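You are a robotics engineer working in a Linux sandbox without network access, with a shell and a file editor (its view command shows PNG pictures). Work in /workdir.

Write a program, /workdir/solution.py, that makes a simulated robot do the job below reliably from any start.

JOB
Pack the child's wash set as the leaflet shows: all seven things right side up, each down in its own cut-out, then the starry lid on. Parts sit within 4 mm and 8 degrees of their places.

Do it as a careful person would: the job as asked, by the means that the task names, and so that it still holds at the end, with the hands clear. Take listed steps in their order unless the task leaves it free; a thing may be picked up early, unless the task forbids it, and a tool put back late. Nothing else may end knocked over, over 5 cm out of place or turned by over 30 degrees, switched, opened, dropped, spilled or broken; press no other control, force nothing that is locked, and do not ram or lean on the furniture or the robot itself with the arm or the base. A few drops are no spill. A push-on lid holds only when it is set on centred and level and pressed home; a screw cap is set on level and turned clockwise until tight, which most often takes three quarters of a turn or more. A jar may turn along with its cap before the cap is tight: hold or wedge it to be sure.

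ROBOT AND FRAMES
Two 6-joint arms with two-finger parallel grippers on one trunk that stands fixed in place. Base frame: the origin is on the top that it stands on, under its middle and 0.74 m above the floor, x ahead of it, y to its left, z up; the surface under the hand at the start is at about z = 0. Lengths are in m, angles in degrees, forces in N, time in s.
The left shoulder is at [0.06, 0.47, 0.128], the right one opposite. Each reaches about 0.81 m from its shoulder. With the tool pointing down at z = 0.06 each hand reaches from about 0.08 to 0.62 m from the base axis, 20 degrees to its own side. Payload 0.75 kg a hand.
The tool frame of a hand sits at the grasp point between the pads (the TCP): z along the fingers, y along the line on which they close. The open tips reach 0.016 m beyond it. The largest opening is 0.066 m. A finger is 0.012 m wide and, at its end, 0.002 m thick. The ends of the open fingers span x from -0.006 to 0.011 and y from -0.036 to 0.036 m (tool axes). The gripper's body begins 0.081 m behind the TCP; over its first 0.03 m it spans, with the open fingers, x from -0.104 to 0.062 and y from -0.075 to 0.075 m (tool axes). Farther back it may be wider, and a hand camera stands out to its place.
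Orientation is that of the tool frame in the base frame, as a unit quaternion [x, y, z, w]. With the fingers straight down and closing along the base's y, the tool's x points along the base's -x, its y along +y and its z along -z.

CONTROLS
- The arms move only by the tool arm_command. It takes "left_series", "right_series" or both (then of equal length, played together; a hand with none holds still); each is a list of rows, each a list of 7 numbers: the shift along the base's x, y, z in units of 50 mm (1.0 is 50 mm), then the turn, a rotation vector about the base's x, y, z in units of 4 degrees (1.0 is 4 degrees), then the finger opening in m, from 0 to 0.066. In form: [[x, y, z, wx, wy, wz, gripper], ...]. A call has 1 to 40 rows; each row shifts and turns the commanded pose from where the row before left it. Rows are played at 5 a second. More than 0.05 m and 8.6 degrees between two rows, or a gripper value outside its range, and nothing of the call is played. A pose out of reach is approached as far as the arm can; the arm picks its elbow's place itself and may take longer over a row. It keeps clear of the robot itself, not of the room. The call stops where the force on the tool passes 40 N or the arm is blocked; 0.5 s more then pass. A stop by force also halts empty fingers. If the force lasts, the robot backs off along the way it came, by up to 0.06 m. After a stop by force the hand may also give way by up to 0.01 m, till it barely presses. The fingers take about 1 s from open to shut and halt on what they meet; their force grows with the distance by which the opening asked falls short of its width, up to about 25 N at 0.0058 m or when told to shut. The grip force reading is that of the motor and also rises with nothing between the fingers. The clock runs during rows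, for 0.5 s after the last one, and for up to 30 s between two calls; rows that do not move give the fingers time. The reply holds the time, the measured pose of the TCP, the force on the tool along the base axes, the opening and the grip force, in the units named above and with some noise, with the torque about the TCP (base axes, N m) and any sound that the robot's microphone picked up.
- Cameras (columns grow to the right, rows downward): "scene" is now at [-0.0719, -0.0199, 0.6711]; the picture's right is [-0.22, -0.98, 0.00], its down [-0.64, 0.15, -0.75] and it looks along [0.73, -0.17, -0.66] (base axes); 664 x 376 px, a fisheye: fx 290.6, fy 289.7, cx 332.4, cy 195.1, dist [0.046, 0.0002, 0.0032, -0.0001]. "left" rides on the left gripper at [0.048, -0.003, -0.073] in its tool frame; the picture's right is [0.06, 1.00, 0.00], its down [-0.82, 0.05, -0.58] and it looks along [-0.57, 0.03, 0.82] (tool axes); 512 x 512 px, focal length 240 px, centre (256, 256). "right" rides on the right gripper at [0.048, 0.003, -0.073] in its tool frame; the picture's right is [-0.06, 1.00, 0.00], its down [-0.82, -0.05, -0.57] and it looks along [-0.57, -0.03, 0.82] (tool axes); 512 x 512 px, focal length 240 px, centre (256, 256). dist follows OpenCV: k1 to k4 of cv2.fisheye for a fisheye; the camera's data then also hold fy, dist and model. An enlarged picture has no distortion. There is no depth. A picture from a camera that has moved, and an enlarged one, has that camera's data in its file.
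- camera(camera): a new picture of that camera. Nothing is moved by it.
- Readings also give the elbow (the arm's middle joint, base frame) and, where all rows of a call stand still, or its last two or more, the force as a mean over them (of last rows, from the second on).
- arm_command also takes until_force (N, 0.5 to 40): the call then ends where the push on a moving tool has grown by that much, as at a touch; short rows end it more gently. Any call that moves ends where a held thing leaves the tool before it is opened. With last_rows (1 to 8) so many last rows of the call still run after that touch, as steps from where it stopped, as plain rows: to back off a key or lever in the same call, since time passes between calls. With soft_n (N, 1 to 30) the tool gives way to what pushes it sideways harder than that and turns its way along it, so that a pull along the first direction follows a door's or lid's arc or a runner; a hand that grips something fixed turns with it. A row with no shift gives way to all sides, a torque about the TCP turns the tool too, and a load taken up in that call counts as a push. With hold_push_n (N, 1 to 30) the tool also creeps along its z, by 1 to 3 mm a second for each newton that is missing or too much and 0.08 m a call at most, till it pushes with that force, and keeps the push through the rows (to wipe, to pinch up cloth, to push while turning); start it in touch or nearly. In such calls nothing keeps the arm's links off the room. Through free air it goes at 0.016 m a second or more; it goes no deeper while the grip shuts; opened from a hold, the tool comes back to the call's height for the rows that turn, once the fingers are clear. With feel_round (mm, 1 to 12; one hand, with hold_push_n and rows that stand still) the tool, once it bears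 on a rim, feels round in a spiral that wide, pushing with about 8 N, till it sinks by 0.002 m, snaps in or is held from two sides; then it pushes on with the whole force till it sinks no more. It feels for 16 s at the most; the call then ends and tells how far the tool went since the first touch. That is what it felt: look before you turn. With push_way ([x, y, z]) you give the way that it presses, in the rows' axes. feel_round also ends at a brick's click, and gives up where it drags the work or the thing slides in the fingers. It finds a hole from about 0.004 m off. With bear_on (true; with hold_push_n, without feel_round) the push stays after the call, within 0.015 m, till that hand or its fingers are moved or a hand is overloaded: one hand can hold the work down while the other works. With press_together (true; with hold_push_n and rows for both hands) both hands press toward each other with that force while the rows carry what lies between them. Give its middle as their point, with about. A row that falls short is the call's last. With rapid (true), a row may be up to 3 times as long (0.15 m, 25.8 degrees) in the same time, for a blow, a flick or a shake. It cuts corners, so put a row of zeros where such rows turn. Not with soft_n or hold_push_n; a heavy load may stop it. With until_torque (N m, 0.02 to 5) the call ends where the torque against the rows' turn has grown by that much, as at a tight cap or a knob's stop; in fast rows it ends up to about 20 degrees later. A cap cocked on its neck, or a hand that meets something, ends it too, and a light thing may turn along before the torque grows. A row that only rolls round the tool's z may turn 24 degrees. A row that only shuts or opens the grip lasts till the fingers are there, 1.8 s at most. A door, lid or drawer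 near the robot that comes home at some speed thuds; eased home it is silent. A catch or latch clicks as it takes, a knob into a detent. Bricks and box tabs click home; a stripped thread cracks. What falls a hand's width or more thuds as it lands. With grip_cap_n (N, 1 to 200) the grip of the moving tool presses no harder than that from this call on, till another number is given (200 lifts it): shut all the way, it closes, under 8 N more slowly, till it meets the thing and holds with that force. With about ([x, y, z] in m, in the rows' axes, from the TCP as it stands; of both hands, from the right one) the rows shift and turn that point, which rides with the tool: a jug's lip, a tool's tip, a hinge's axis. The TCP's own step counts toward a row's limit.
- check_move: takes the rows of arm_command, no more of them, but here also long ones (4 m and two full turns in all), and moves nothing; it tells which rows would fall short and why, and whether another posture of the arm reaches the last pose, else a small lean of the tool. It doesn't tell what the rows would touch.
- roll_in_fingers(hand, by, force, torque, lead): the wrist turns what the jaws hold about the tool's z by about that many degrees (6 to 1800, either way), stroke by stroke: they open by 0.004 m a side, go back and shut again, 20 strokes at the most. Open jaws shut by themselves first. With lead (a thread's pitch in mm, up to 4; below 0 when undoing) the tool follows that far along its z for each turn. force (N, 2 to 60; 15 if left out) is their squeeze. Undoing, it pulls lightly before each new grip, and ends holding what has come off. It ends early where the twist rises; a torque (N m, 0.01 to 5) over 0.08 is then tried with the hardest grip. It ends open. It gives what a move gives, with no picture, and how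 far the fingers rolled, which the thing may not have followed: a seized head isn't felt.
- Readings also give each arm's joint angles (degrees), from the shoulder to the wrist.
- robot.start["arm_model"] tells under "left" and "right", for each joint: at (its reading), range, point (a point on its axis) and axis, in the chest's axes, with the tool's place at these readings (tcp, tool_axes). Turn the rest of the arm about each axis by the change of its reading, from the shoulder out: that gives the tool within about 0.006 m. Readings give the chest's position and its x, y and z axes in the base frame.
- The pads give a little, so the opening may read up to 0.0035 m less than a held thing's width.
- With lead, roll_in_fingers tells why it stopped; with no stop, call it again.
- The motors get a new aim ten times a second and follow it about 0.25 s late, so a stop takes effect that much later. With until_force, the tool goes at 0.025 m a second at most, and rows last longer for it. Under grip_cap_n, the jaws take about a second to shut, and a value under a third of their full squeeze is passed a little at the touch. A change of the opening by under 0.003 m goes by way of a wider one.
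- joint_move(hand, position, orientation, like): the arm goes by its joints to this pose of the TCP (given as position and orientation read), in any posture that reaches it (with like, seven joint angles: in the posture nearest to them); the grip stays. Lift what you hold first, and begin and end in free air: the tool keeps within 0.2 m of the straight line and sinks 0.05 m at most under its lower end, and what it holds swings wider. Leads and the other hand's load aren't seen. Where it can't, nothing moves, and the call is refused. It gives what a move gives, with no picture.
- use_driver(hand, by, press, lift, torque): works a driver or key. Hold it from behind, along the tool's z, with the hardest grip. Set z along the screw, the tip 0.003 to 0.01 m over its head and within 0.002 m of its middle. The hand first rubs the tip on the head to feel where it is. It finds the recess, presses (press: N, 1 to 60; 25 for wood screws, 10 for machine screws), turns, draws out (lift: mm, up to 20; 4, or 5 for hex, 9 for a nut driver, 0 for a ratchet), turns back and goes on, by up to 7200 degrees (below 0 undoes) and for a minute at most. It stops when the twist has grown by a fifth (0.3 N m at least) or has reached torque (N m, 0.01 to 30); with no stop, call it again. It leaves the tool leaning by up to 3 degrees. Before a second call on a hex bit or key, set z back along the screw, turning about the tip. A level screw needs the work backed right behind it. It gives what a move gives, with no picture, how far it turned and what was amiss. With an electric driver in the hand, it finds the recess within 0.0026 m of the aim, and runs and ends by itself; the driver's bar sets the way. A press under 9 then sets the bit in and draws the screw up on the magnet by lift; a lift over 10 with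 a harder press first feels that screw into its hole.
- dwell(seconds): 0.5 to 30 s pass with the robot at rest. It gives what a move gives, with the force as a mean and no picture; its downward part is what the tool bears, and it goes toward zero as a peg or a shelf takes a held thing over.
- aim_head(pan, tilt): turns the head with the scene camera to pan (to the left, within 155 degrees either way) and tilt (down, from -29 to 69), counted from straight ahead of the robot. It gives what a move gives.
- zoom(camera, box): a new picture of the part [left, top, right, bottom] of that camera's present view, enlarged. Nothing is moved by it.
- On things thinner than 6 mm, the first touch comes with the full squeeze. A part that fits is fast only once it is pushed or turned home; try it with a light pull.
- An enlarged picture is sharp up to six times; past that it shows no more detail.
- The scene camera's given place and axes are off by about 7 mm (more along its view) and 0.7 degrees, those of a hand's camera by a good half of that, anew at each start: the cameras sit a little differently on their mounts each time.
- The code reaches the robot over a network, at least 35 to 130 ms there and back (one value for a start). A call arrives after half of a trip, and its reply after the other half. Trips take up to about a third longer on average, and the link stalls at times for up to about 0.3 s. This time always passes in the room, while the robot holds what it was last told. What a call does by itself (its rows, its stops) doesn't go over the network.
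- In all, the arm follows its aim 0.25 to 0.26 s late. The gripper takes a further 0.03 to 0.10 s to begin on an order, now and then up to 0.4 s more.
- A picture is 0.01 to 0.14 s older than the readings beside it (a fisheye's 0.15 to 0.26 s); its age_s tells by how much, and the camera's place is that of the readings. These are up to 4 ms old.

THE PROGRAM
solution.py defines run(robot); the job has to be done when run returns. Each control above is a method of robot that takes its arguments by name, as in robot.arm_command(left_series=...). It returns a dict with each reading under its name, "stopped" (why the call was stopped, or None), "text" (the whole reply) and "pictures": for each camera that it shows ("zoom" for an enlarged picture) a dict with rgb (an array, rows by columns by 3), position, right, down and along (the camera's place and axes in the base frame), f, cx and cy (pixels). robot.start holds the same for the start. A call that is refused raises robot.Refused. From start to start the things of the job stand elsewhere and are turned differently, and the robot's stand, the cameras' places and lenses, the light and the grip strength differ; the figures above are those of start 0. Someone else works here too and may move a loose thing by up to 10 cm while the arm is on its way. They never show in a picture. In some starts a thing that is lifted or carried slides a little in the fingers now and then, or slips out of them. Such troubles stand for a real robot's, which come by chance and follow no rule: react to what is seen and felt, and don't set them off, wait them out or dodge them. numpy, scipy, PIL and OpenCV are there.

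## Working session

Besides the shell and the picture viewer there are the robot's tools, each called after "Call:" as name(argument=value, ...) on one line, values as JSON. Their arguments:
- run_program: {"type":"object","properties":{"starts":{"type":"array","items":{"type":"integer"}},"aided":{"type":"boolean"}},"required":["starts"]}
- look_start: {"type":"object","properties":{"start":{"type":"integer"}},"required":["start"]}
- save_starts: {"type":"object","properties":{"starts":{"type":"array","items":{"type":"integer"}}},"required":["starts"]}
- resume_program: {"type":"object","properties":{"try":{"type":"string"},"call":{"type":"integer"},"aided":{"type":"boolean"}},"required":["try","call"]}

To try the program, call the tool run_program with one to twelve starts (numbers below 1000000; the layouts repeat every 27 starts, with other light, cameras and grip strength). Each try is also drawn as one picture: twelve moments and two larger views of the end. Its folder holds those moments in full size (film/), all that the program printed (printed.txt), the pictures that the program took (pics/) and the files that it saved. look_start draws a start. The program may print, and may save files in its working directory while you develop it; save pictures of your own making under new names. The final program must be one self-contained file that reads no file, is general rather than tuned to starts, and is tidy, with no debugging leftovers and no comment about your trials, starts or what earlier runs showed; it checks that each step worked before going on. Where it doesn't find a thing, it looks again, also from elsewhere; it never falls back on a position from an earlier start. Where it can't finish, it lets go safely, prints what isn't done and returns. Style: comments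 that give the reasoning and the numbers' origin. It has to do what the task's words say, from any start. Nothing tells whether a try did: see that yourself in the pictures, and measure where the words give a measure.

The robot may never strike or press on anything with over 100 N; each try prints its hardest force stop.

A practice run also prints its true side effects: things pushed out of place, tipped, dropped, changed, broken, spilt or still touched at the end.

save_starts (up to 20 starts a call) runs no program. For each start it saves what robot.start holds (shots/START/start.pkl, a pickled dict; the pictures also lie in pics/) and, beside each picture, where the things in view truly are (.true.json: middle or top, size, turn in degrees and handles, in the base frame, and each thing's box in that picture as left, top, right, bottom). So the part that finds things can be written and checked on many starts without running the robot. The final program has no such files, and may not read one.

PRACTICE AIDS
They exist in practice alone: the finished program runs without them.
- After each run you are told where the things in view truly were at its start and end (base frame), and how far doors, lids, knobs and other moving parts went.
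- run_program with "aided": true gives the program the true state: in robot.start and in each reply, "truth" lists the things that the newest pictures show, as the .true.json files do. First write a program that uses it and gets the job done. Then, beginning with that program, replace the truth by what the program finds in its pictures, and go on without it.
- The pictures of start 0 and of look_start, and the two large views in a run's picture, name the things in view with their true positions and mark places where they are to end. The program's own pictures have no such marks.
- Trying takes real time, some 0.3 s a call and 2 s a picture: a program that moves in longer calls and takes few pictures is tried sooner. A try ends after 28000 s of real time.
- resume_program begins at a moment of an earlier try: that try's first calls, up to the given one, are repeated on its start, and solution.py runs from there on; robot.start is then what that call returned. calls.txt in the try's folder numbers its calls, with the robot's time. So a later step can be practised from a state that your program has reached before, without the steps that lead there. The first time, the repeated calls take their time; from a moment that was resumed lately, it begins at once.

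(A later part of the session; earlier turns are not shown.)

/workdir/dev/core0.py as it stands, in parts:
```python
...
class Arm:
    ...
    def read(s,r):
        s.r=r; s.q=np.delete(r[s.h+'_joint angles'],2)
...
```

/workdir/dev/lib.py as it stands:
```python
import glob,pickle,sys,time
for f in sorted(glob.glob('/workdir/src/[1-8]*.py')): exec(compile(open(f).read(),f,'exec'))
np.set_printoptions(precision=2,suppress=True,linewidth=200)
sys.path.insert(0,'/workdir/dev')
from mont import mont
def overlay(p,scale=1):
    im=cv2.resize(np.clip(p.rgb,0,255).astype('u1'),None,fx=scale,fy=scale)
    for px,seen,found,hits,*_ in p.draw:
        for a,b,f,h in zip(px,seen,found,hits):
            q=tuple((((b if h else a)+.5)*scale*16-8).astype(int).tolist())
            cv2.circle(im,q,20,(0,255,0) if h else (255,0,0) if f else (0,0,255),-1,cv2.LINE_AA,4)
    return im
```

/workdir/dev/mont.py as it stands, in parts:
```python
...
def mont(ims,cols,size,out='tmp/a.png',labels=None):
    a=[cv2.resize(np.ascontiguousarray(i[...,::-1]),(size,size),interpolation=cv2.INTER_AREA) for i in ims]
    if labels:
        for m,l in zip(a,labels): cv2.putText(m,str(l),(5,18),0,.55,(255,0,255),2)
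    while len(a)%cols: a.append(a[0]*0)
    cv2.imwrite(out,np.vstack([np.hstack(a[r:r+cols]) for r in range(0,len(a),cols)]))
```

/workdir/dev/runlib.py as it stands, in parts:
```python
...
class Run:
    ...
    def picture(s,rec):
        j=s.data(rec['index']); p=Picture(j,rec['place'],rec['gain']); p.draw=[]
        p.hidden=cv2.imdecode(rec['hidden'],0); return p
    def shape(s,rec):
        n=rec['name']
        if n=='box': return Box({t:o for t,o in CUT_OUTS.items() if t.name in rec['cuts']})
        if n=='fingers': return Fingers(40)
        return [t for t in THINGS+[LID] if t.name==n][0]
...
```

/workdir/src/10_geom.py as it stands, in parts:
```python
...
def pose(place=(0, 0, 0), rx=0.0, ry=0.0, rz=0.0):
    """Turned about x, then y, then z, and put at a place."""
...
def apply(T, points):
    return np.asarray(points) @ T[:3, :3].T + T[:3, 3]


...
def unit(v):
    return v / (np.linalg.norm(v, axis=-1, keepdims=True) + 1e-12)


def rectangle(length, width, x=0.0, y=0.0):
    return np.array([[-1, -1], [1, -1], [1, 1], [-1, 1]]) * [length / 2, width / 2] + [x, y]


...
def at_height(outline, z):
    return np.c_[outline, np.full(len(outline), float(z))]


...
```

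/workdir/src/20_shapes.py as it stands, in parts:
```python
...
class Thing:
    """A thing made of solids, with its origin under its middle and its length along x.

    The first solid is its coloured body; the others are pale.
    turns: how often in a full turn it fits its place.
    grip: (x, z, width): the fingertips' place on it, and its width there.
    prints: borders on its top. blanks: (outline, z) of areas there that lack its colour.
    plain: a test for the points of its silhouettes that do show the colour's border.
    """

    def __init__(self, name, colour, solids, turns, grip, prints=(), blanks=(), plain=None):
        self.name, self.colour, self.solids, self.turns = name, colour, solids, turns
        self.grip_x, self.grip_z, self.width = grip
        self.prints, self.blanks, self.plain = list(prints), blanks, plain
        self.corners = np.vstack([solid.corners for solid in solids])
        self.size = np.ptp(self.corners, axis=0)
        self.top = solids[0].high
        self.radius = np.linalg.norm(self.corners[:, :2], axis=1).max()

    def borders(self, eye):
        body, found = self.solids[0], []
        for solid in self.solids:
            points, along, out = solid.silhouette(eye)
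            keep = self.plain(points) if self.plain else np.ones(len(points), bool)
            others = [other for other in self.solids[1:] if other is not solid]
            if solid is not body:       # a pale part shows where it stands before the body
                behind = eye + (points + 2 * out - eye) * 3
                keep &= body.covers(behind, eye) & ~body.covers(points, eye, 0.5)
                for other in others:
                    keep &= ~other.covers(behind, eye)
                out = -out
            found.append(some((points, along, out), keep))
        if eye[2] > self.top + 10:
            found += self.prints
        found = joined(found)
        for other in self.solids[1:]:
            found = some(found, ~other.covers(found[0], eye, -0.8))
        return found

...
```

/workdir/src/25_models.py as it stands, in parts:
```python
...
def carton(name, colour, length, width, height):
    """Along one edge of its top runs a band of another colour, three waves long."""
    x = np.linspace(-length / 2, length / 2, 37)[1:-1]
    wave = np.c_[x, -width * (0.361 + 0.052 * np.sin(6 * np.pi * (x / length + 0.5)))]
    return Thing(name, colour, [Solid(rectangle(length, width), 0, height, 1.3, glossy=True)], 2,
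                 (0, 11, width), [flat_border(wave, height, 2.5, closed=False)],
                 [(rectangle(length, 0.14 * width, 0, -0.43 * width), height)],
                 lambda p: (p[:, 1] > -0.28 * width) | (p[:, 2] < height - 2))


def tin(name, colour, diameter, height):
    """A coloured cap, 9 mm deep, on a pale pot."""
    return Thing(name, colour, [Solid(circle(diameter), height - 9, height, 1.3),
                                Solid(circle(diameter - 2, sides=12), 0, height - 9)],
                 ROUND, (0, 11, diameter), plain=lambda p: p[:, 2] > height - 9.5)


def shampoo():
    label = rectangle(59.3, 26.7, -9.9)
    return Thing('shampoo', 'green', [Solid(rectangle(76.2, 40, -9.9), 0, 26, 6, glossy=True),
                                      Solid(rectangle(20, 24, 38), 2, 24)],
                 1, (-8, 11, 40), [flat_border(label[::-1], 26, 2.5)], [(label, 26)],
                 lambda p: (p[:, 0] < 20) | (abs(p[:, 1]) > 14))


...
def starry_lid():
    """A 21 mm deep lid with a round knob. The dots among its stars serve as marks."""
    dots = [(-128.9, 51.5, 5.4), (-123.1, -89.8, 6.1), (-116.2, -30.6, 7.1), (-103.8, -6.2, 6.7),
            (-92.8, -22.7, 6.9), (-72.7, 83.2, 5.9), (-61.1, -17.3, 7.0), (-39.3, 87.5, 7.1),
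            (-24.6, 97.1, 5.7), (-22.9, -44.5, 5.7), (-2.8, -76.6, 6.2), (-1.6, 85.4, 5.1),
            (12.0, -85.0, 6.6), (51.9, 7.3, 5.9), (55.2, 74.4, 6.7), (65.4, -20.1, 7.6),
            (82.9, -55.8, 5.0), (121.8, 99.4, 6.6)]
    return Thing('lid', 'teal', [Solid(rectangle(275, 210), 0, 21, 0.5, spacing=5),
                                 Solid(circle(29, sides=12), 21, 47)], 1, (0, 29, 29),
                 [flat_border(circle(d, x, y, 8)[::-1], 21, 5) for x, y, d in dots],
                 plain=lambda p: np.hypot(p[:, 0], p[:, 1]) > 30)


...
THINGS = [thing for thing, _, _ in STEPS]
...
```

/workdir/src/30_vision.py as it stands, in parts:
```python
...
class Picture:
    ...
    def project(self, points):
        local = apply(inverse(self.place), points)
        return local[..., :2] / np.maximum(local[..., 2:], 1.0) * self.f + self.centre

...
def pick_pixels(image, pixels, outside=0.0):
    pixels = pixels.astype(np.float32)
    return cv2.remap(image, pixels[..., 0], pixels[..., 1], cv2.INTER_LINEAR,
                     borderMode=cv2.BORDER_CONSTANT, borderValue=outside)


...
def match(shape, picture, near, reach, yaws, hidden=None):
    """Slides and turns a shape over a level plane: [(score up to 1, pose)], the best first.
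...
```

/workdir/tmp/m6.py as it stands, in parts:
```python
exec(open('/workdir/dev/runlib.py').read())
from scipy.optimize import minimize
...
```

Call:
run_program(starts=[0,2,3,4,5,6,12,13,14,15], aided=true)

```text
start 0: the program ran to its end; ended at 219 s after 143 calls; force stops 0; side effects: none; picture: runs/014_start0/film.png
truly, at the start (base frame, m): wash set box middle [0.418, -0.062, 0.024], turned -87.0 degrees; toothbrush carton middle [0.31, 0.415, 0.011], turned 171.0 degrees; balm tin middle [0.121, 0.254, 0.011], turned -151.0 degrees; tooth gel carton middle [0.477, 0.36, 0.013], turned -88.0 degrees; travel shampoo middle [0.421, 0.152, 0.013], turned -6.0 degrees; honey soap carton middle [0.274, 0.238, 0.012], turned 13.0 degrees; cream tin middle [0.325, 0.319, 0.012], turned -117.0 degrees; bath boat middle [0.197, -0.02, 0.02], turned -106.0 degrees; starry lid middle [0.323, -0.375, 0.024], turned -155.0 degrees; wash set leaflet middle [0.646, -0.046, 0.133], turned -89.0 degrees
truly, at the end (base frame, m): wash set box middle [0.418, -0.062, 0.024], turned -87.0 degrees; toothbrush carton middle [0.382, 0.346, 0.011], turned 153.0 degrees; balm tin middle [0.054, 0.215, 0.011], turned -143.0 degrees; tooth gel carton middle [0.494, 0.221, 0.013], turned -87.0 degrees; travel shampoo middle [0.385, 0.118, 0.013], turned 21.0 degrees; honey soap carton middle [0.352, 0.093, 0.05], turned -69.0 degrees; cream tin middle [0.397, 0.11, 0.038], turned -109.0 degrees; bath boat middle [0.296, -0.097, 0.02], turned -90.0 degrees; starry lid middle [0.323, -0.375, 0.024], turned -155.0 degrees
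DROP toothbrush carton 6 21 [([0.382, 0.346, 0.011], 0)]
setback balm tin I lost sight of the balm tin
DROP tooth gel carton 8 17 [([0.494, 0.221, 0.013], 0)]
DROP shampoo 4 17 [([0.385, 0.118, 0.013], 0)]
DROP soap carton 14 18 [([0.352, 0.092, 0.05], 23)]
DROP cream tin 11 18 [([0.397, 0.11, 0.038], 0)]
DROP bath boat 6 10 [([0.296, -0.097, 0.02], 0)]

start 2: the program ran to its end; ended at 230 s after 146 calls; force stops 0; side effects: none; picture: runs/014_start2/film.png
truly, at the start (base frame, m): wash set box middle [0.366, 0.057, 0.024], turned 90.0 degrees; toothbrush carton middle [0.555, 0.46, 0.011], turned 129.0 degrees; balm tin middle [0.24, 0.262, 0.011], turned 17.0 degrees; tooth gel carton middle [0.377, 0.551, 0.013], turned 116.0 degrees; travel shampoo middle [0.475, 0.274, 0.013], turned 67.0 degrees; honey soap carton middle [0.333, 0.44, 0.012], turned -89.0 degrees; cream tin middle [0.28, 0.343, 0.012], turned 162.0 degrees; bath boat middle [0.197, 0.124, 0.02], turned 73.0 degrees; starry lid middle [0.222, -0.232, 0.024], turned -16.0 degrees; wash set leaflet middle [0.645, 0.057, 0.133], turned -86.0 degrees
truly, at the end (base frame, m): wash set box middle [0.366, 0.057, 0.024], turned 90.0 degrees; toothbrush carton middle [0.335, 0.24, 0.039], turned 118.0 degrees; balm tin middle [0.295, 0.245, 0.011], turned -16.0 degrees; tooth gel carton middle [0.412, 0.095, 0.028], turned 94.0 degrees; travel shampoo middle [0.471, 0.271, 0.013], turned 69.0 degrees; honey soap carton middle [0.441, 0.219, 0.048], turned -90.0 degrees; cream tin middle [0.287, 0.357, 0.012], turned 165.0 degrees; bath boat middle [0.307, 0.097, 0.032], turned 90.0 degrees; starry lid middle [0.222, -0.232, 0.024], turned -16.0 degrees;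 centre column middle [0.23, -0.745, 0.052], turned -90.0 degrees
DROP toothbrush carton 17 24 [([0.317, 0.226, 0.043], 25)]
DROP balm tin 5 7 [([0.296, 0.245, 0.011], 180)]
DROP tooth gel carton 23 27 [([0.412, 0.095, 0.028], 0)]
DROP shampoo 2 9 [([0.471, 0.271, 0.013], 0)]
DROP soap carton 13 22 [([0.441, 0.218, 0.048], 23)]
DROP cream tin 2 19 [([0.287, 0.357, 0.012], 0)]
DROP bath boat 5 11 [([0.307, 0.097, 0.032], 90)]

start 3: the program ran to its end; ended at 250 s after 152 calls; force stops 0; side effects: none; picture: runs/014_start3/film.png
truly, at the start (base frame, m): wash set box middle [0.211, 0.038, 0.024], turned 13.0 degrees; toothbrush carton middle [0.427, 0.299, 0.011], turned -67.0 degrees; balm tin middle [0.447, 0.095, 0.011], turned 115.0 degrees; tooth gel carton middle [0.336, 0.42, 0.013], turned -84.0 degrees; travel shampoo middle [0.331, 0.236, 0.013], turned -94.0 degrees; honey soap carton middle [0.542, 0.364, 0.012], turned 148.0 degrees; cream tin middle [0.067, 0.302, 0.012], turned -123.0 degrees; bath boat middle [0.146, 0.234, 0.02], turned -68.0 degrees; starry lid middle [0.423, -0.307, 0.024], turned 78.0 degrees; wash set leaflet middle [0.595, 0.082, 0.133], turned -89.0 degrees
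truly, at the end (base frame, m): wash set box middle [0.211, 0.038, 0.024], turned 13.0 degrees; toothbrush carton middle [0.236, 0.094, 0.026], turned 3.0 degrees; balm tin middle [0.362, 0.106, 0.017], turned -80.0 degrees; tooth gel carton middle [0.338, 0.42, 0.013], turned -84.0 degrees; travel shampoo middle [0.338, 0.199, 0.013], turned -74.0 degrees; honey soap carton middle [0.382, 0.326, 0.012], turned 78.0 degrees; cream tin middle [0.066, 0.312, 0.012], turned -122.0 degrees; bath boat middle [0.126, 0.234, 0.02], turned 23.0 degrees; starry lid middle [0.423, -0.307, 0.024], turned 78.0 degrees
DROP toothbrush carton 12 15 [([0.236, 0.094, 0.026], 90)]
DROP balm tin 16 23 [([0.362, 0.106, 0.017], 90)]
DROP tooth gel carton 1 21 [([0.338, 0.42, 0.013], 0)]
DROP shampoo 5 19 [([0.338, 0.199, 0.013], 0)]
DROP soap carton 14 33 [([0.382, 0.326, 0.012], 0)]
setback cream tin I lost sight of the cream tin
DROP bath boat 2 15 [([0.126, 0.234, 0.02], 0)]

start 4: the program ran to its end; ended at 227 s after 154 calls; force stops 0; side effects: none; picture: runs/014_start4/film.png
truly, at the start (base frame, m): wash set box middle [0.38, 0.017, 0.024], turned -9.0 degrees; toothbrush carton middle [0.504, 0.343, 0.011], turned 90.0 degrees; balm tin middle [0.171, 0.043, 0.011], turned 56.0 degrees; tooth gel carton middle [0.407, 0.335, 0.013], turned -159.0 degrees; travel shampoo middle [0.419, 0.212, 0.013], turned 134.0 degrees; honey soap carton middle [0.246, 0.347, 0.012], turned -167.0 degrees; cream tin middle [0.291, 0.192, 0.012], turned 12.0 degrees; bath boat middle [0.357, 0.443, 0.02], turned -51.0 degrees; starry lid middle [0.307, -0.333, 0.024], turned 33.0 degrees; wash set leaflet middle [0.649, 0.052, 0.133], turned -90.0 degrees
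truly, at the end (base frame, m): wash set box middle [0.38, 0.017, 0.024], turned -9.0 degrees; toothbrush carton middle [0.504, 0.276, 0.011], turned 106.0 degrees; balm tin middle [0.343, 0.042, 0.021], turned 171.0 degrees; tooth gel carton middle [0.392, 0.147, 0.013], turned 171.0 degrees; travel shampoo middle [0.453, 0.199, 0.013], turned 136.0 degrees; honey soap carton middle [0.304, 0.244, 0.012], turned -178.0 degrees; cream tin middle [0.296, 0.16, 0.012], turned 30.0 degrees; bath boat middle [0.436, 0.445, 0.018], turned -99.0 degrees; starry lid middle [0.307, -0.333, 0.024], turned 33.0 degrees
DROP toothbrush carton 5 15 [([0.504, 0.276, 0.011], 90)]
DROP balm tin 8 14 [([0.343, 0.042, 0.021], 90)]
DROP tooth gel carton 9 14 [([0.384, 0.148, 0.013], 0)]
DROP shampoo 7 25 [([0.453, 0.199, 0.013], 0)]
DROP soap carton 8 17 [([0.305, 0.23, 0.023], 48)]
DROP cream tin 3 11 [([0.296, 0.16, 0.012], 0)]
DROP bath boat 3 25 [([0.436, 0.445, 0.018], 90)]

start 5: the program ran to its end; ended at 262 s after 149 calls; force stops 0; side effects: none; picture: runs/014_start5/film.png
truly, at the start (base frame, m): wash set box middle [0.371, 0.053, 0.024], turned 180.0 degrees; toothbrush carton middle [0.55, 0.368, 0.011], turned -142.0 degrees; balm tin middle [0.142, 0.086, 0.011], turned 5.0 degrees; tooth gel carton middle [0.359, 0.417, 0.013], turned -56.0 degrees; travel shampoo middle [0.363, 0.277, 0.013], turned -104.0 degrees; honey soap carton middle [0.343, 0.527, 0.012], turned 143.0 degrees; cream tin middle [0.245, 0.228, 0.012], turned -98.0 degrees; bath boat middle [0.253, 0.438, 0.02], turned 71.0 degrees; starry lid middle [0.251, -0.233, 0.024], turned 143.0 degrees; wash set leaflet middle [0.655, 0.055, 0.133], turned -91.0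 degrees
truly, at the end (base frame, m): wash set box middle [0.371, 0.053, 0.024], turned 180.0 degrees; toothbrush carton middle [0.358, 0.118, 0.026], turned -167.0 degrees; balm tin middle [0.121, 0.02, 0.011], turned 18.0 degrees; tooth gel carton middle [0.459, 0.173, 0.013], turned 5.0 degrees; travel shampoo middle [0.314, 0.063, 0.028], turned -176.0 degrees; honey soap carton middle [0.455, 0.37, 0.012], turned 163.0 degrees; cream tin middle [0.255, 0.186, 0.024], turned -32.0 degrees; bath boat middle [0.292, 0.134, 0.042], turned -179.0 degrees; starry lid middle [0.251, -0.233, 0.024], turned 143.0 degrees; centre column middle [0.23, -0.745, 0.052], turned -90.0 degrees
DROP toothbrush carton 16 22 [([0.358, 0.117, 0.026], 90)]
DROP balm tin 7 21 [([0.121, 0.02, 0.011], 0)]
DROP tooth gel carton 13 18 [([0.459, 0.173, 0.013], 0)]
DROP shampoo 13 14 [([0.314, 0.063, 0.028], 0)]
DROP soap carton 11 21 [([0.455, 0.37, 0.012], 0)]
DROP cream tin 9 28 [([0.255, 0.186, 0.024], 90)]
DROP bath boat 18 19 [([0.292, 0.134, 0.042], 57)]

start 6: the program ran to its end; ended at 216 s after 131 calls; force stops 0; side effects: none; picture: runs/014_start6/film.png
truly, at the start (base frame, m): wash set box middle [0.333, 0.002, 0.024], turned -89.0 degrees; toothbrush carton middle [0.496, 0.316, 0.011], turned -33.0 degrees; balm tin middle [0.5, 0.104, 0.011], turned -79.0 degrees; tooth gel carton middle [0.32, 0.301, 0.013], turned -102.0 degrees; travel shampoo middle [0.353, 0.186, 0.013], turned -170.0 degrees; honey soap carton middle [0.132, 0.122, 0.012], turned -147.0 degrees; cream tin middle [0.19, 0.217, 0.012], turned -112.0 degrees; bath boat middle [0.501, -0.114, 0.02], turned 23.0 degrees; starry lid middle [0.324, -0.391, 0.024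], turned -47.0 degrees; wash set leaflet middle [0.661, -0.049, 0.133], turned -89.0 degrees
truly, at the end (base frame, m): wash set box middle [0.333, 0.002, 0.024], turned -89.0 degrees; toothbrush carton middle [0.496, 0.316, 0.011], turned -33.0 degrees; balm tin middle [0.491, 0.091, 0.011], turned -88.0 degrees; tooth gel carton middle [0.305, 0.301, 0.013], turned -102.0 degrees; travel shampoo middle [0.356, 0.166, 0.013], turned -161.0 degrees; honey soap carton middle [0.128, 0.13, 0.012], turned -145.0 degrees; cream tin middle [0.156, 0.216, 0.012], turned -120.0 degrees; bath boat middle [0.369, -0.074, 0.035], turned -48.0 degrees; starry lid middle [0.324, -0.391, 0.024], turned -47.0 degrees
setback toothbrush carton the toothbrush carton isn't where it was
DROP balm tin 2 10 [([0.491, 0.091, 0.011], 0)]
DROP tooth gel carton 2 11 [([0.305, 0.301, 0.013], 0)]
DROP shampoo 3 15 [([0.356, 0.166, 0.013], 0)]
DROP soap carton 0 11 [([0.128, 0.13, 0.012], 0)]
DROP cream tin 1 10 [([0.156, 0.216, 0.012], 0)]
DROP bath boat 13 20 [([0.369, -0.074, 0.035], 0)]

start 12: the program ran to its end; ended at 241 s after 146 calls; force stops 0; side effects: none; picture: runs/014_start12/film.png
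truly, at the start (base frame, m): wash set box middle [0.329, -0.028, 0.024], turned -105.0 degrees; toothbrush carton middle [0.526, -0.022, 0.011], turned -86.0 degrees; balm tin middle [0.433, 0.418, 0.011], turned -67.0 degrees; tooth gel carton middle [0.547, 0.378, 0.013], turned 68.0 degrees; travel shampoo middle [0.454, 0.315, 0.013], turned 87.0 degrees; honey soap carton middle [0.34, 0.309, 0.012], turned -83.0 degrees; cream tin middle [0.492, 0.204, 0.012], turned -49.0 degrees; bath boat middle [0.131, 0.223, 0.02], turned 80.0 degrees; starry lid middle [0.36, -0.389, 0.024], turned -56.0 degrees; wash set leaflet middle [0.66, -0.011, 0.133], turned -91.0 degrees
truly, at the end (base frame, m): wash set box middle [0.329, -0.028, 0.024], turned -105.0 degrees; toothbrush carton middle [0.526, -0.022, 0.011], turned -86.0 degrees; balm tin middle [0.466, 0.407, 0.011], turned -97.0 degrees; tooth gel carton middle [0.456, 0.139, 0.013], turned -40.0 degrees; travel shampoo middle [0.388, 0.009, 0.028], turned -15.0 degrees; honey soap carton middle [0.337, 0.251, 0.012], turned -88.0 degrees; cream tin middle [0.311, 0.02, 0.027], turned -93.0 degrees; bath boat middle [0.207, 0.094, 0.031], turned -46.0 degrees; starry lid middle [0.36, -0.389, 0.024], turned -56.0 degrees
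setback toothbrush carton the toothbrush carton isn't where it was
DROP balm tin 4 27 [([0.466, 0.407, 0.011], 0)]
DROP tooth gel carton 19 29 [([0.456, 0.139, 0.013], 0)]
DROP shampoo 20 32 [([0.388, 0.01, 0.028], 180)]
DROP soap carton 4 12 [([0.337, 0.251, 0.012], 0)]
DROP cream tin 10 13 [([0.311, 0.02, 0.027], 0)]
DROP bath boat 21 31 [([0.207, 0.094, 0.031], 90)]

start 13: the program ran to its end; ended at 248 s after 172 calls; force stops 0; side effects: none; picture: runs/014_start13/film.png
truly, at the start (base frame, m): wash set box middle [0.242, 0.054, 0.024], turned 86.0 degrees; toothbrush carton middle [0.635, 0.29, 0.011], turned 70.0 degrees; balm tin middle [0.483, 0.136, 0.011], turned -43.0 degrees; tooth gel carton middle [0.444, 0.237, 0.013], turned -93.0 degrees; travel shampoo middle [0.444, 0.459, 0.013], turned -1.0 degrees; honey soap carton middle [0.427, 0.056, 0.012], turned 50.0 degrees; cream tin middle [0.309, 0.34, 0.012], turned -61.0 degrees; bath boat middle [0.484, -0.083, 0.02], turned -35.0 degrees; starry lid middle [0.354, -0.361, 0.024], turned 76.0 degrees; centre column middle [0.23, -0.845, 0.052], turned -90.0 degrees; carousel leaflet middle [0.459, -0.935, 0.133], turned -90.0 degrees
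truly, at the end (base frame, m): wash set box middle [0.242, 0.054, 0.024], turned 86.0 degrees; toothbrush carton middle [0.432, 0.107, 0.011], turned -15.0 degrees; balm tin middle [0.3, 0.119, 0.015], turned -177.0 degrees; tooth gel carton middle [0.415, 0.238, 0.015], turned -93.0 degrees; travel shampoo middle [0.444, 0.469, 0.013], turned 1.0 degrees; honey soap carton middle [0.302, -0.021, 0.027], turned 83.0 degrees; cream tin middle [0.307, 0.232, 0.012], turned -112.0 degrees; bath boat middle [0.319, 0.099, 0.041], turned 81.0 degrees; starry lid middle [0.354, -0.361, 0.024], turned 76.0 degrees
DROP toothbrush carton 11 27 [([0.431, 0.105, 0.011], 0)]
DROP balm tin 7 14 [([0.301, 0.118, 0.015], 180)]
DROP tooth gel carton 1 14 [([0.415, 0.238, 0.015], 90)]
DROP shampoo 0 17 [([0.444, 0.469, 0.013], 0)]
DROP soap carton 6 8 [([0.302, -0.021, 0.027], 0)]
DROP cream tin 6 14 [([0.307, 0.232, 0.012], 0)]
DROP bath boat 17 21 [([0.319, 0.099, 0.041], 65)]

start 14: the program ran to its end; ended at 212 s after 139 calls; force stops 0; side effects: none; picture: runs/014_start14/film.png
truly, at the start (base frame, m): wash set box middle [0.3, 0.123, 0.024], turned -3.0 degrees; toothbrush carton middle [0.432, 0.3, 0.011], turned 149.0 degrees; balm tin middle [0.312, 0.475, 0.011], turned 93.0 degrees; tooth gel carton middle [0.537, 0.415, 0.013], turned -145.0 degrees; travel shampoo middle [0.488, 0.088, 0.013], turned -76.0 degrees; honey soap carton middle [0.246, 0.295, 0.012], turned -65.0 degrees; cream tin middle [0.417, 0.554, 0.012], turned 99.0 degrees; bath boat middle [0.202, 0.397, 0.02], turned 146.0 degrees; starry lid middle [0.321, -0.318, 0.024], turned 43.0 degrees; wash set leaflet middle [0.641, 0.114, 0.133], turned -87.0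 degrees
truly, at the end (base frame, m): wash set box middle [0.3, 0.123, 0.024], turned -3.0 degrees; toothbrush carton middle [0.361, 0.238, 0.011], turned 176.0 degrees; balm tin middle [0.234, 0.488, 0.011], turned 101.0 degrees; tooth gel carton middle [0.456, 0.29, 0.013], turned -163.0 degrees; travel shampoo middle [0.398, 0.083, 0.028], turned -103.0 degrees; honey soap carton middle [0.243, 0.201, 0.027], turned -3.0 degrees; cream tin middle [0.447, 0.434, 0.012], turned 65.0 degrees; bath boat middle [0.208, 0.309, 0.02], turned 74.0 degrees; starry lid middle [0.321, -0.318, 0.024], turned 43.0 degrees; centre column middle [0.23, -0.745, 0.052], turned -90.0 degrees
DROP toothbrush carton 6 10 [([0.361, 0.238, 0.011], 0)]
setback balm tin I lost sight of the balm tin
DROP tooth gel carton 7 18 [([0.456, 0.29, 0.013], 0)]
DROP shampoo 7 14 [([0.398, 0.083, 0.028], 0)]
DROP soap carton 6 12 [([0.243, 0.201, 0.027], 45)]
DROP cream tin 7 22 [([0.447, 0.434, 0.012], 0)]
DROP bath boat 8 26 [([0.208, 0.309, 0.02], 0)]

start 15: the program ran to its end; ended at 196 s after 112 calls; force stops 0; side effects: none; picture: runs/014_start15/film.png
truly, at the start (base frame, m): wash set box middle [0.401, 0.036, 0.024], turned 96.0 degrees; toothbrush carton middle [0.463, 0.42, 0.011], turned -98.0 degrees; balm tin middle [0.213, -0.008, 0.011], turned -29.0 degrees; tooth gel carton middle [0.361, 0.456, 0.013], turned -75.0 degrees; travel shampoo middle [0.225, 0.349, 0.013], turned -108.0 degrees; honey soap carton middle [0.355, 0.255, 0.012], turned 40.0 degrees; cream tin middle [0.517, 0.237, 0.012], turned -5.0 degrees; bath boat middle [0.184, 0.208, 0.02], turned 36.0 degrees; starry lid middle [0.351, -0.335, 0.024], turned 8.0 degrees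; wash set leaflet middle [0.661, 0.059, 0.133], turned -90.0 degrees
truly, at the end (base frame, m): wash set box middle [0.401, 0.036, 0.024], turned 96.0 degrees; toothbrush carton middle [0.471, 0.35, 0.011], turned -97.0 degrees; balm tin middle [0.278, 0.082, 0.011], turned -34.0 degrees; tooth gel carton middle [0.461, 0.136, 0.042], turned -107.0 degrees; travel shampoo middle [0.205, 0.362, 0.013], turned -114.0 degrees; honey soap carton middle [0.446, 0.043, 0.027], turned -52.0 degrees; cream tin middle [0.517, 0.237, 0.012], turned -5.0 degrees; bath boat middle [0.184, 0.208, 0.02], turned 36.0 degrees; starry lid middle [0.351, -0.335, 0.024], turned 8.0 degrees; centre column middle [0.23, -0.745, 0.052], turned -90.0 degrees
DROP toothbrush carton 5 20 [([0.471, 0.35, 0.011], 0)]
DROP balm tin 5 9 [([0.278, 0.082, 0.011], 0)]
DROP tooth gel carton 17 24 [([0.447, 0.139, 0.043], 31)]
DROP shampoo 4 27 [([0.205, 0.362, 0.013], 0)]
DROP soap carton 17 22 [([0.446, 0.043, 0.027], 0)]
setback cream tin no hand can get at the cream tin and its place
setback bath boat no hand can get at the bath boat and its place
```

```bash
cd /workdir && cat > tmp/d1.py <<'EOF'
exec(open('/workdir/dev/runlib.py').read())
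import re
ims=[];lab=[]
for d in sorted(glob.glob('/workdir/runs/014_*')):
    for l in open(d+'/printed.txt'):
        m=re.match(r'DROP (.*?) \d+ \d+ \[\((\[.*?\]), (\d+)\)',l)
        if m and (int(m.group(3))>0):
            f=glob.glob(d+'/**/drop_%s.png'%m.group(1).replace(' ','_'),recursive=True)
            im=np.array(Image.open(f[0]).convert('RGB')); h=im.shape[0]; ims.append(im[h//8:-h//8,h//8:-h//8]); lab.append(d[-2:].strip('t')+' '+m.group(3))
mont(ims,6,210,labels=lab); print(len(ims))
EOF
python3 tmp/d1.py
```

```text
21
```

View /workdir/tmp/a.png

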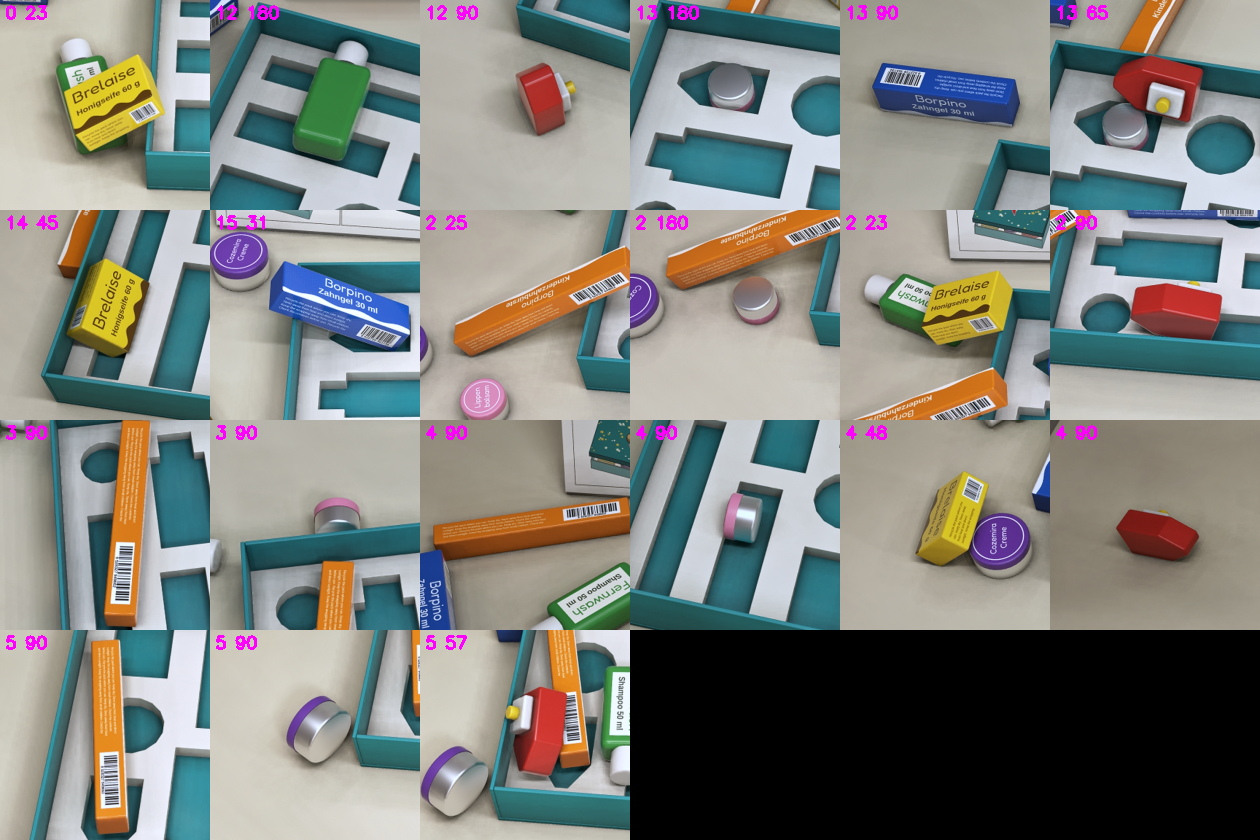

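```bash
cd /workdir && cp -r src hist/src3 && python3 - <<'EOF'
import re
def sub(f,a,b,n=1):
    s=open(f).read(); assert s.count(a)>=1,(f,a); open(f,'w').write(s.replace(a,b,n))
f='src/20_shapes.py'
sub(f,'''    plain: a test for the points of its silhouettes that do show the colour's border.
    """

    def __init__(self, name, colour, solids, turns, grip, prints=(), blanks=(), plain=None):
        self.name, self.colour, self.solids, self.turns = name, colour, solids, turns
        self.grip_x, self.grip_z, self.width = grip
        self.prints, self.blanks, self.plain = list(prints), blanks, plain
        self.corners = np.vstack([solid.corners for solid in solids])
        self.size = np.ptp(self.corners, axis=0)
        self.top = solids[0].high
        self.radius = np.linalg.norm(self.corners[:, :2], axis=1).max()
''','''    plain: a test, given the eye, for the points of its silhouettes where its colour ends.
    words: points on its top that have a tint of its colour, unlike those opposite them.
    """

    def __init__(self, name, colour, solids, turns, grip, prints=(), blanks=(), plain=None, words=None):
        self.name, self.colour, self.solids, self.turns = name, colour, solids, turns
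        self.grip_x, self.grip_z, self.width = grip
        self.prints, self.blanks, self.plain, self.words = list(prints), blanks, plain, words
        self.corners = np.vstack([solid.corners for solid in solids])
        self.size = np.ptp(self.corners, axis=0)
        self.top = solids[0].high
        self.radius = np.linalg.norm(self.corners[:, :2], axis=1).max()
        low, high = solids[0].corners.min(0), solids[0].corners.max(0)
        self.middle = np.array([(low[0] + high[0]) / 2, 0, self.top / 2])     # of its body

    def turned(self, **angles):
        """Its pose in its own frame after a turn about its middle."""
        return pose(self.middle, **angles) @ pose(-self.middle)
''')
sub(f,"keep = self.plain(points) if self.plain","keep = self.plain(points, eye) if self.plain")
f='src/25_models.py'
sub(f,'''                 lambda p: (p[:, 1] > -0.28 * width) | (p[:, 2] < height - 2))''','''                 lambda p, eye: (p[:, 1] > -0.28 * width) | (eye[2] < height)
                 | (p[:, 2] < height - 2) & (unit(eye)[1] < -0.3))''')
sub(f,"plain=lambda p: p[:, 2] > height - 9.5","plain=lambda p, eye: p[:, 2] > height - 9.5")
sub(f,'''def shampoo():
    label = rectangle(59.3, 26.7, -9.9)''','''def shampoo():
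    """Its cap is as pale as the table, but the label's upper line of words is green."""
    label = rectangle(59.3, 26.7, -9.9)
    words = at_height(np.mgrid[-34:15:1.5, 1:9:1].reshape(2, -1).T, 26)''')
sub(f,"lambda p: (p[:, 0] < 20) | (abs(p[:, 1]) > 14))","lambda p, eye: (p[:, 0] < 20) | (abs(p[:, 1]) > 14), words)")
sub(f,"plain=lambda p: np.hypot","plain=lambda p, eye: np.hypot")
EOF
cat > tmp/s2.py <<'EOF'
exec(open('/workdir/dev/runlib.py').read())
sh=THINGS[3]
for k in range(12):
    r=Run.__new__(Run); d='/workdir/runs/011_start%d'%k
    r.dir=d; r.fits,r.moves,r.locates=pickle.load(open(d+'/fits.pkl','rb'))
    r.files=[f for f in sorted(glob.glob(d+'/pics/*.png'),key=lambda f:int(os.path.basename(f).split('_')[0])) if not os.path.basename(f).startswith('000_')]
    recs=[f for f in r.fits if f['name']=='shampoo']
    out=[]
    for group in ([f for f in recs if f['place'][2,3]>500],[f for f in recs if f['place'][2,3]<500]):
        for i in sorted({f['index'] for f in group})[:4]:
            rec=max([f for f in group if f['index']==i],key=lambda f:f['share'])
            p=r.picture(rec)
            v=[]
            for T in (rec['result'],rec['result']@sh.turned(rz=180)):
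                rgb=pick_pixels(p.rgb,p.project(apply(T,sh.words))[None])[0].mean(0)
                v.append(np.log(rgb)@[-.5,1,-.5])
            out.append('%.3f(%d)'%(v[0]-v[1],rec['hits']))
        out.append('|')
    print(k,*out)
EOF
python3 tmp/s2.py
```

```text
0 0.069(138) -0.082(67) 0.068(139) -0.076(67) | 0.060(128) 0.065(127) 0.064(127) 0.066(108) |
1 0.043(133) 0.043(130) 0.043(131) 0.043(131) | 0.065(135) 0.072(120) 0.070(115) 0.070(104) |
2 0.070(137) 0.069(137) 0.070(137) 0.069(137) | 0.042(128) 0.049(127) 0.048(125) 0.047(97) |
3 0.057(134) 0.061(134) 0.060(134) 0.060(134) | 0.055(129) 0.071(110) 0.067(113) 0.068(101) |
4 0.068(133) 0.068(133) 0.070(133) 0.070(133) | 0.049(129) 0.063(128) 0.061(127) 0.064(108) |
5 0.068(135) 0.068(135) 0.068(135) 0.068(135) | 0.074(129) 0.076(127) 0.076(127) 0.074(109) |
6 0.068(138) 0.070(140) 0.069(140) 0.070(140) | 0.058(123) 0.056(109) 0.050(91) 0.052(87) |
7 -0.064(133) -0.066(133) -0.063(133) -0.064(133) | -0.062(121) -0.066(122) -0.071(122) -0.071(103) |
8 0.056(166) 0.056(167) 0.056(167) 0.054(167) | 0.041(136) 0.052(127) 0.052(127) 0.050(109) |
9 0.058(118) 0.061(119) 0.060(120) 0.064(118) | 0.044(134) 0.050(121) 0.044(134) 0.042(107) |
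10 -0.065(133) 0.065(92) -0.062(133) 0.065(94) | 0.070(137) 0.075(126) 0.078(127) 0.080(108) |
11 0.054(133) 0.055(134) 0.055(134) 0.055(134) | |
```

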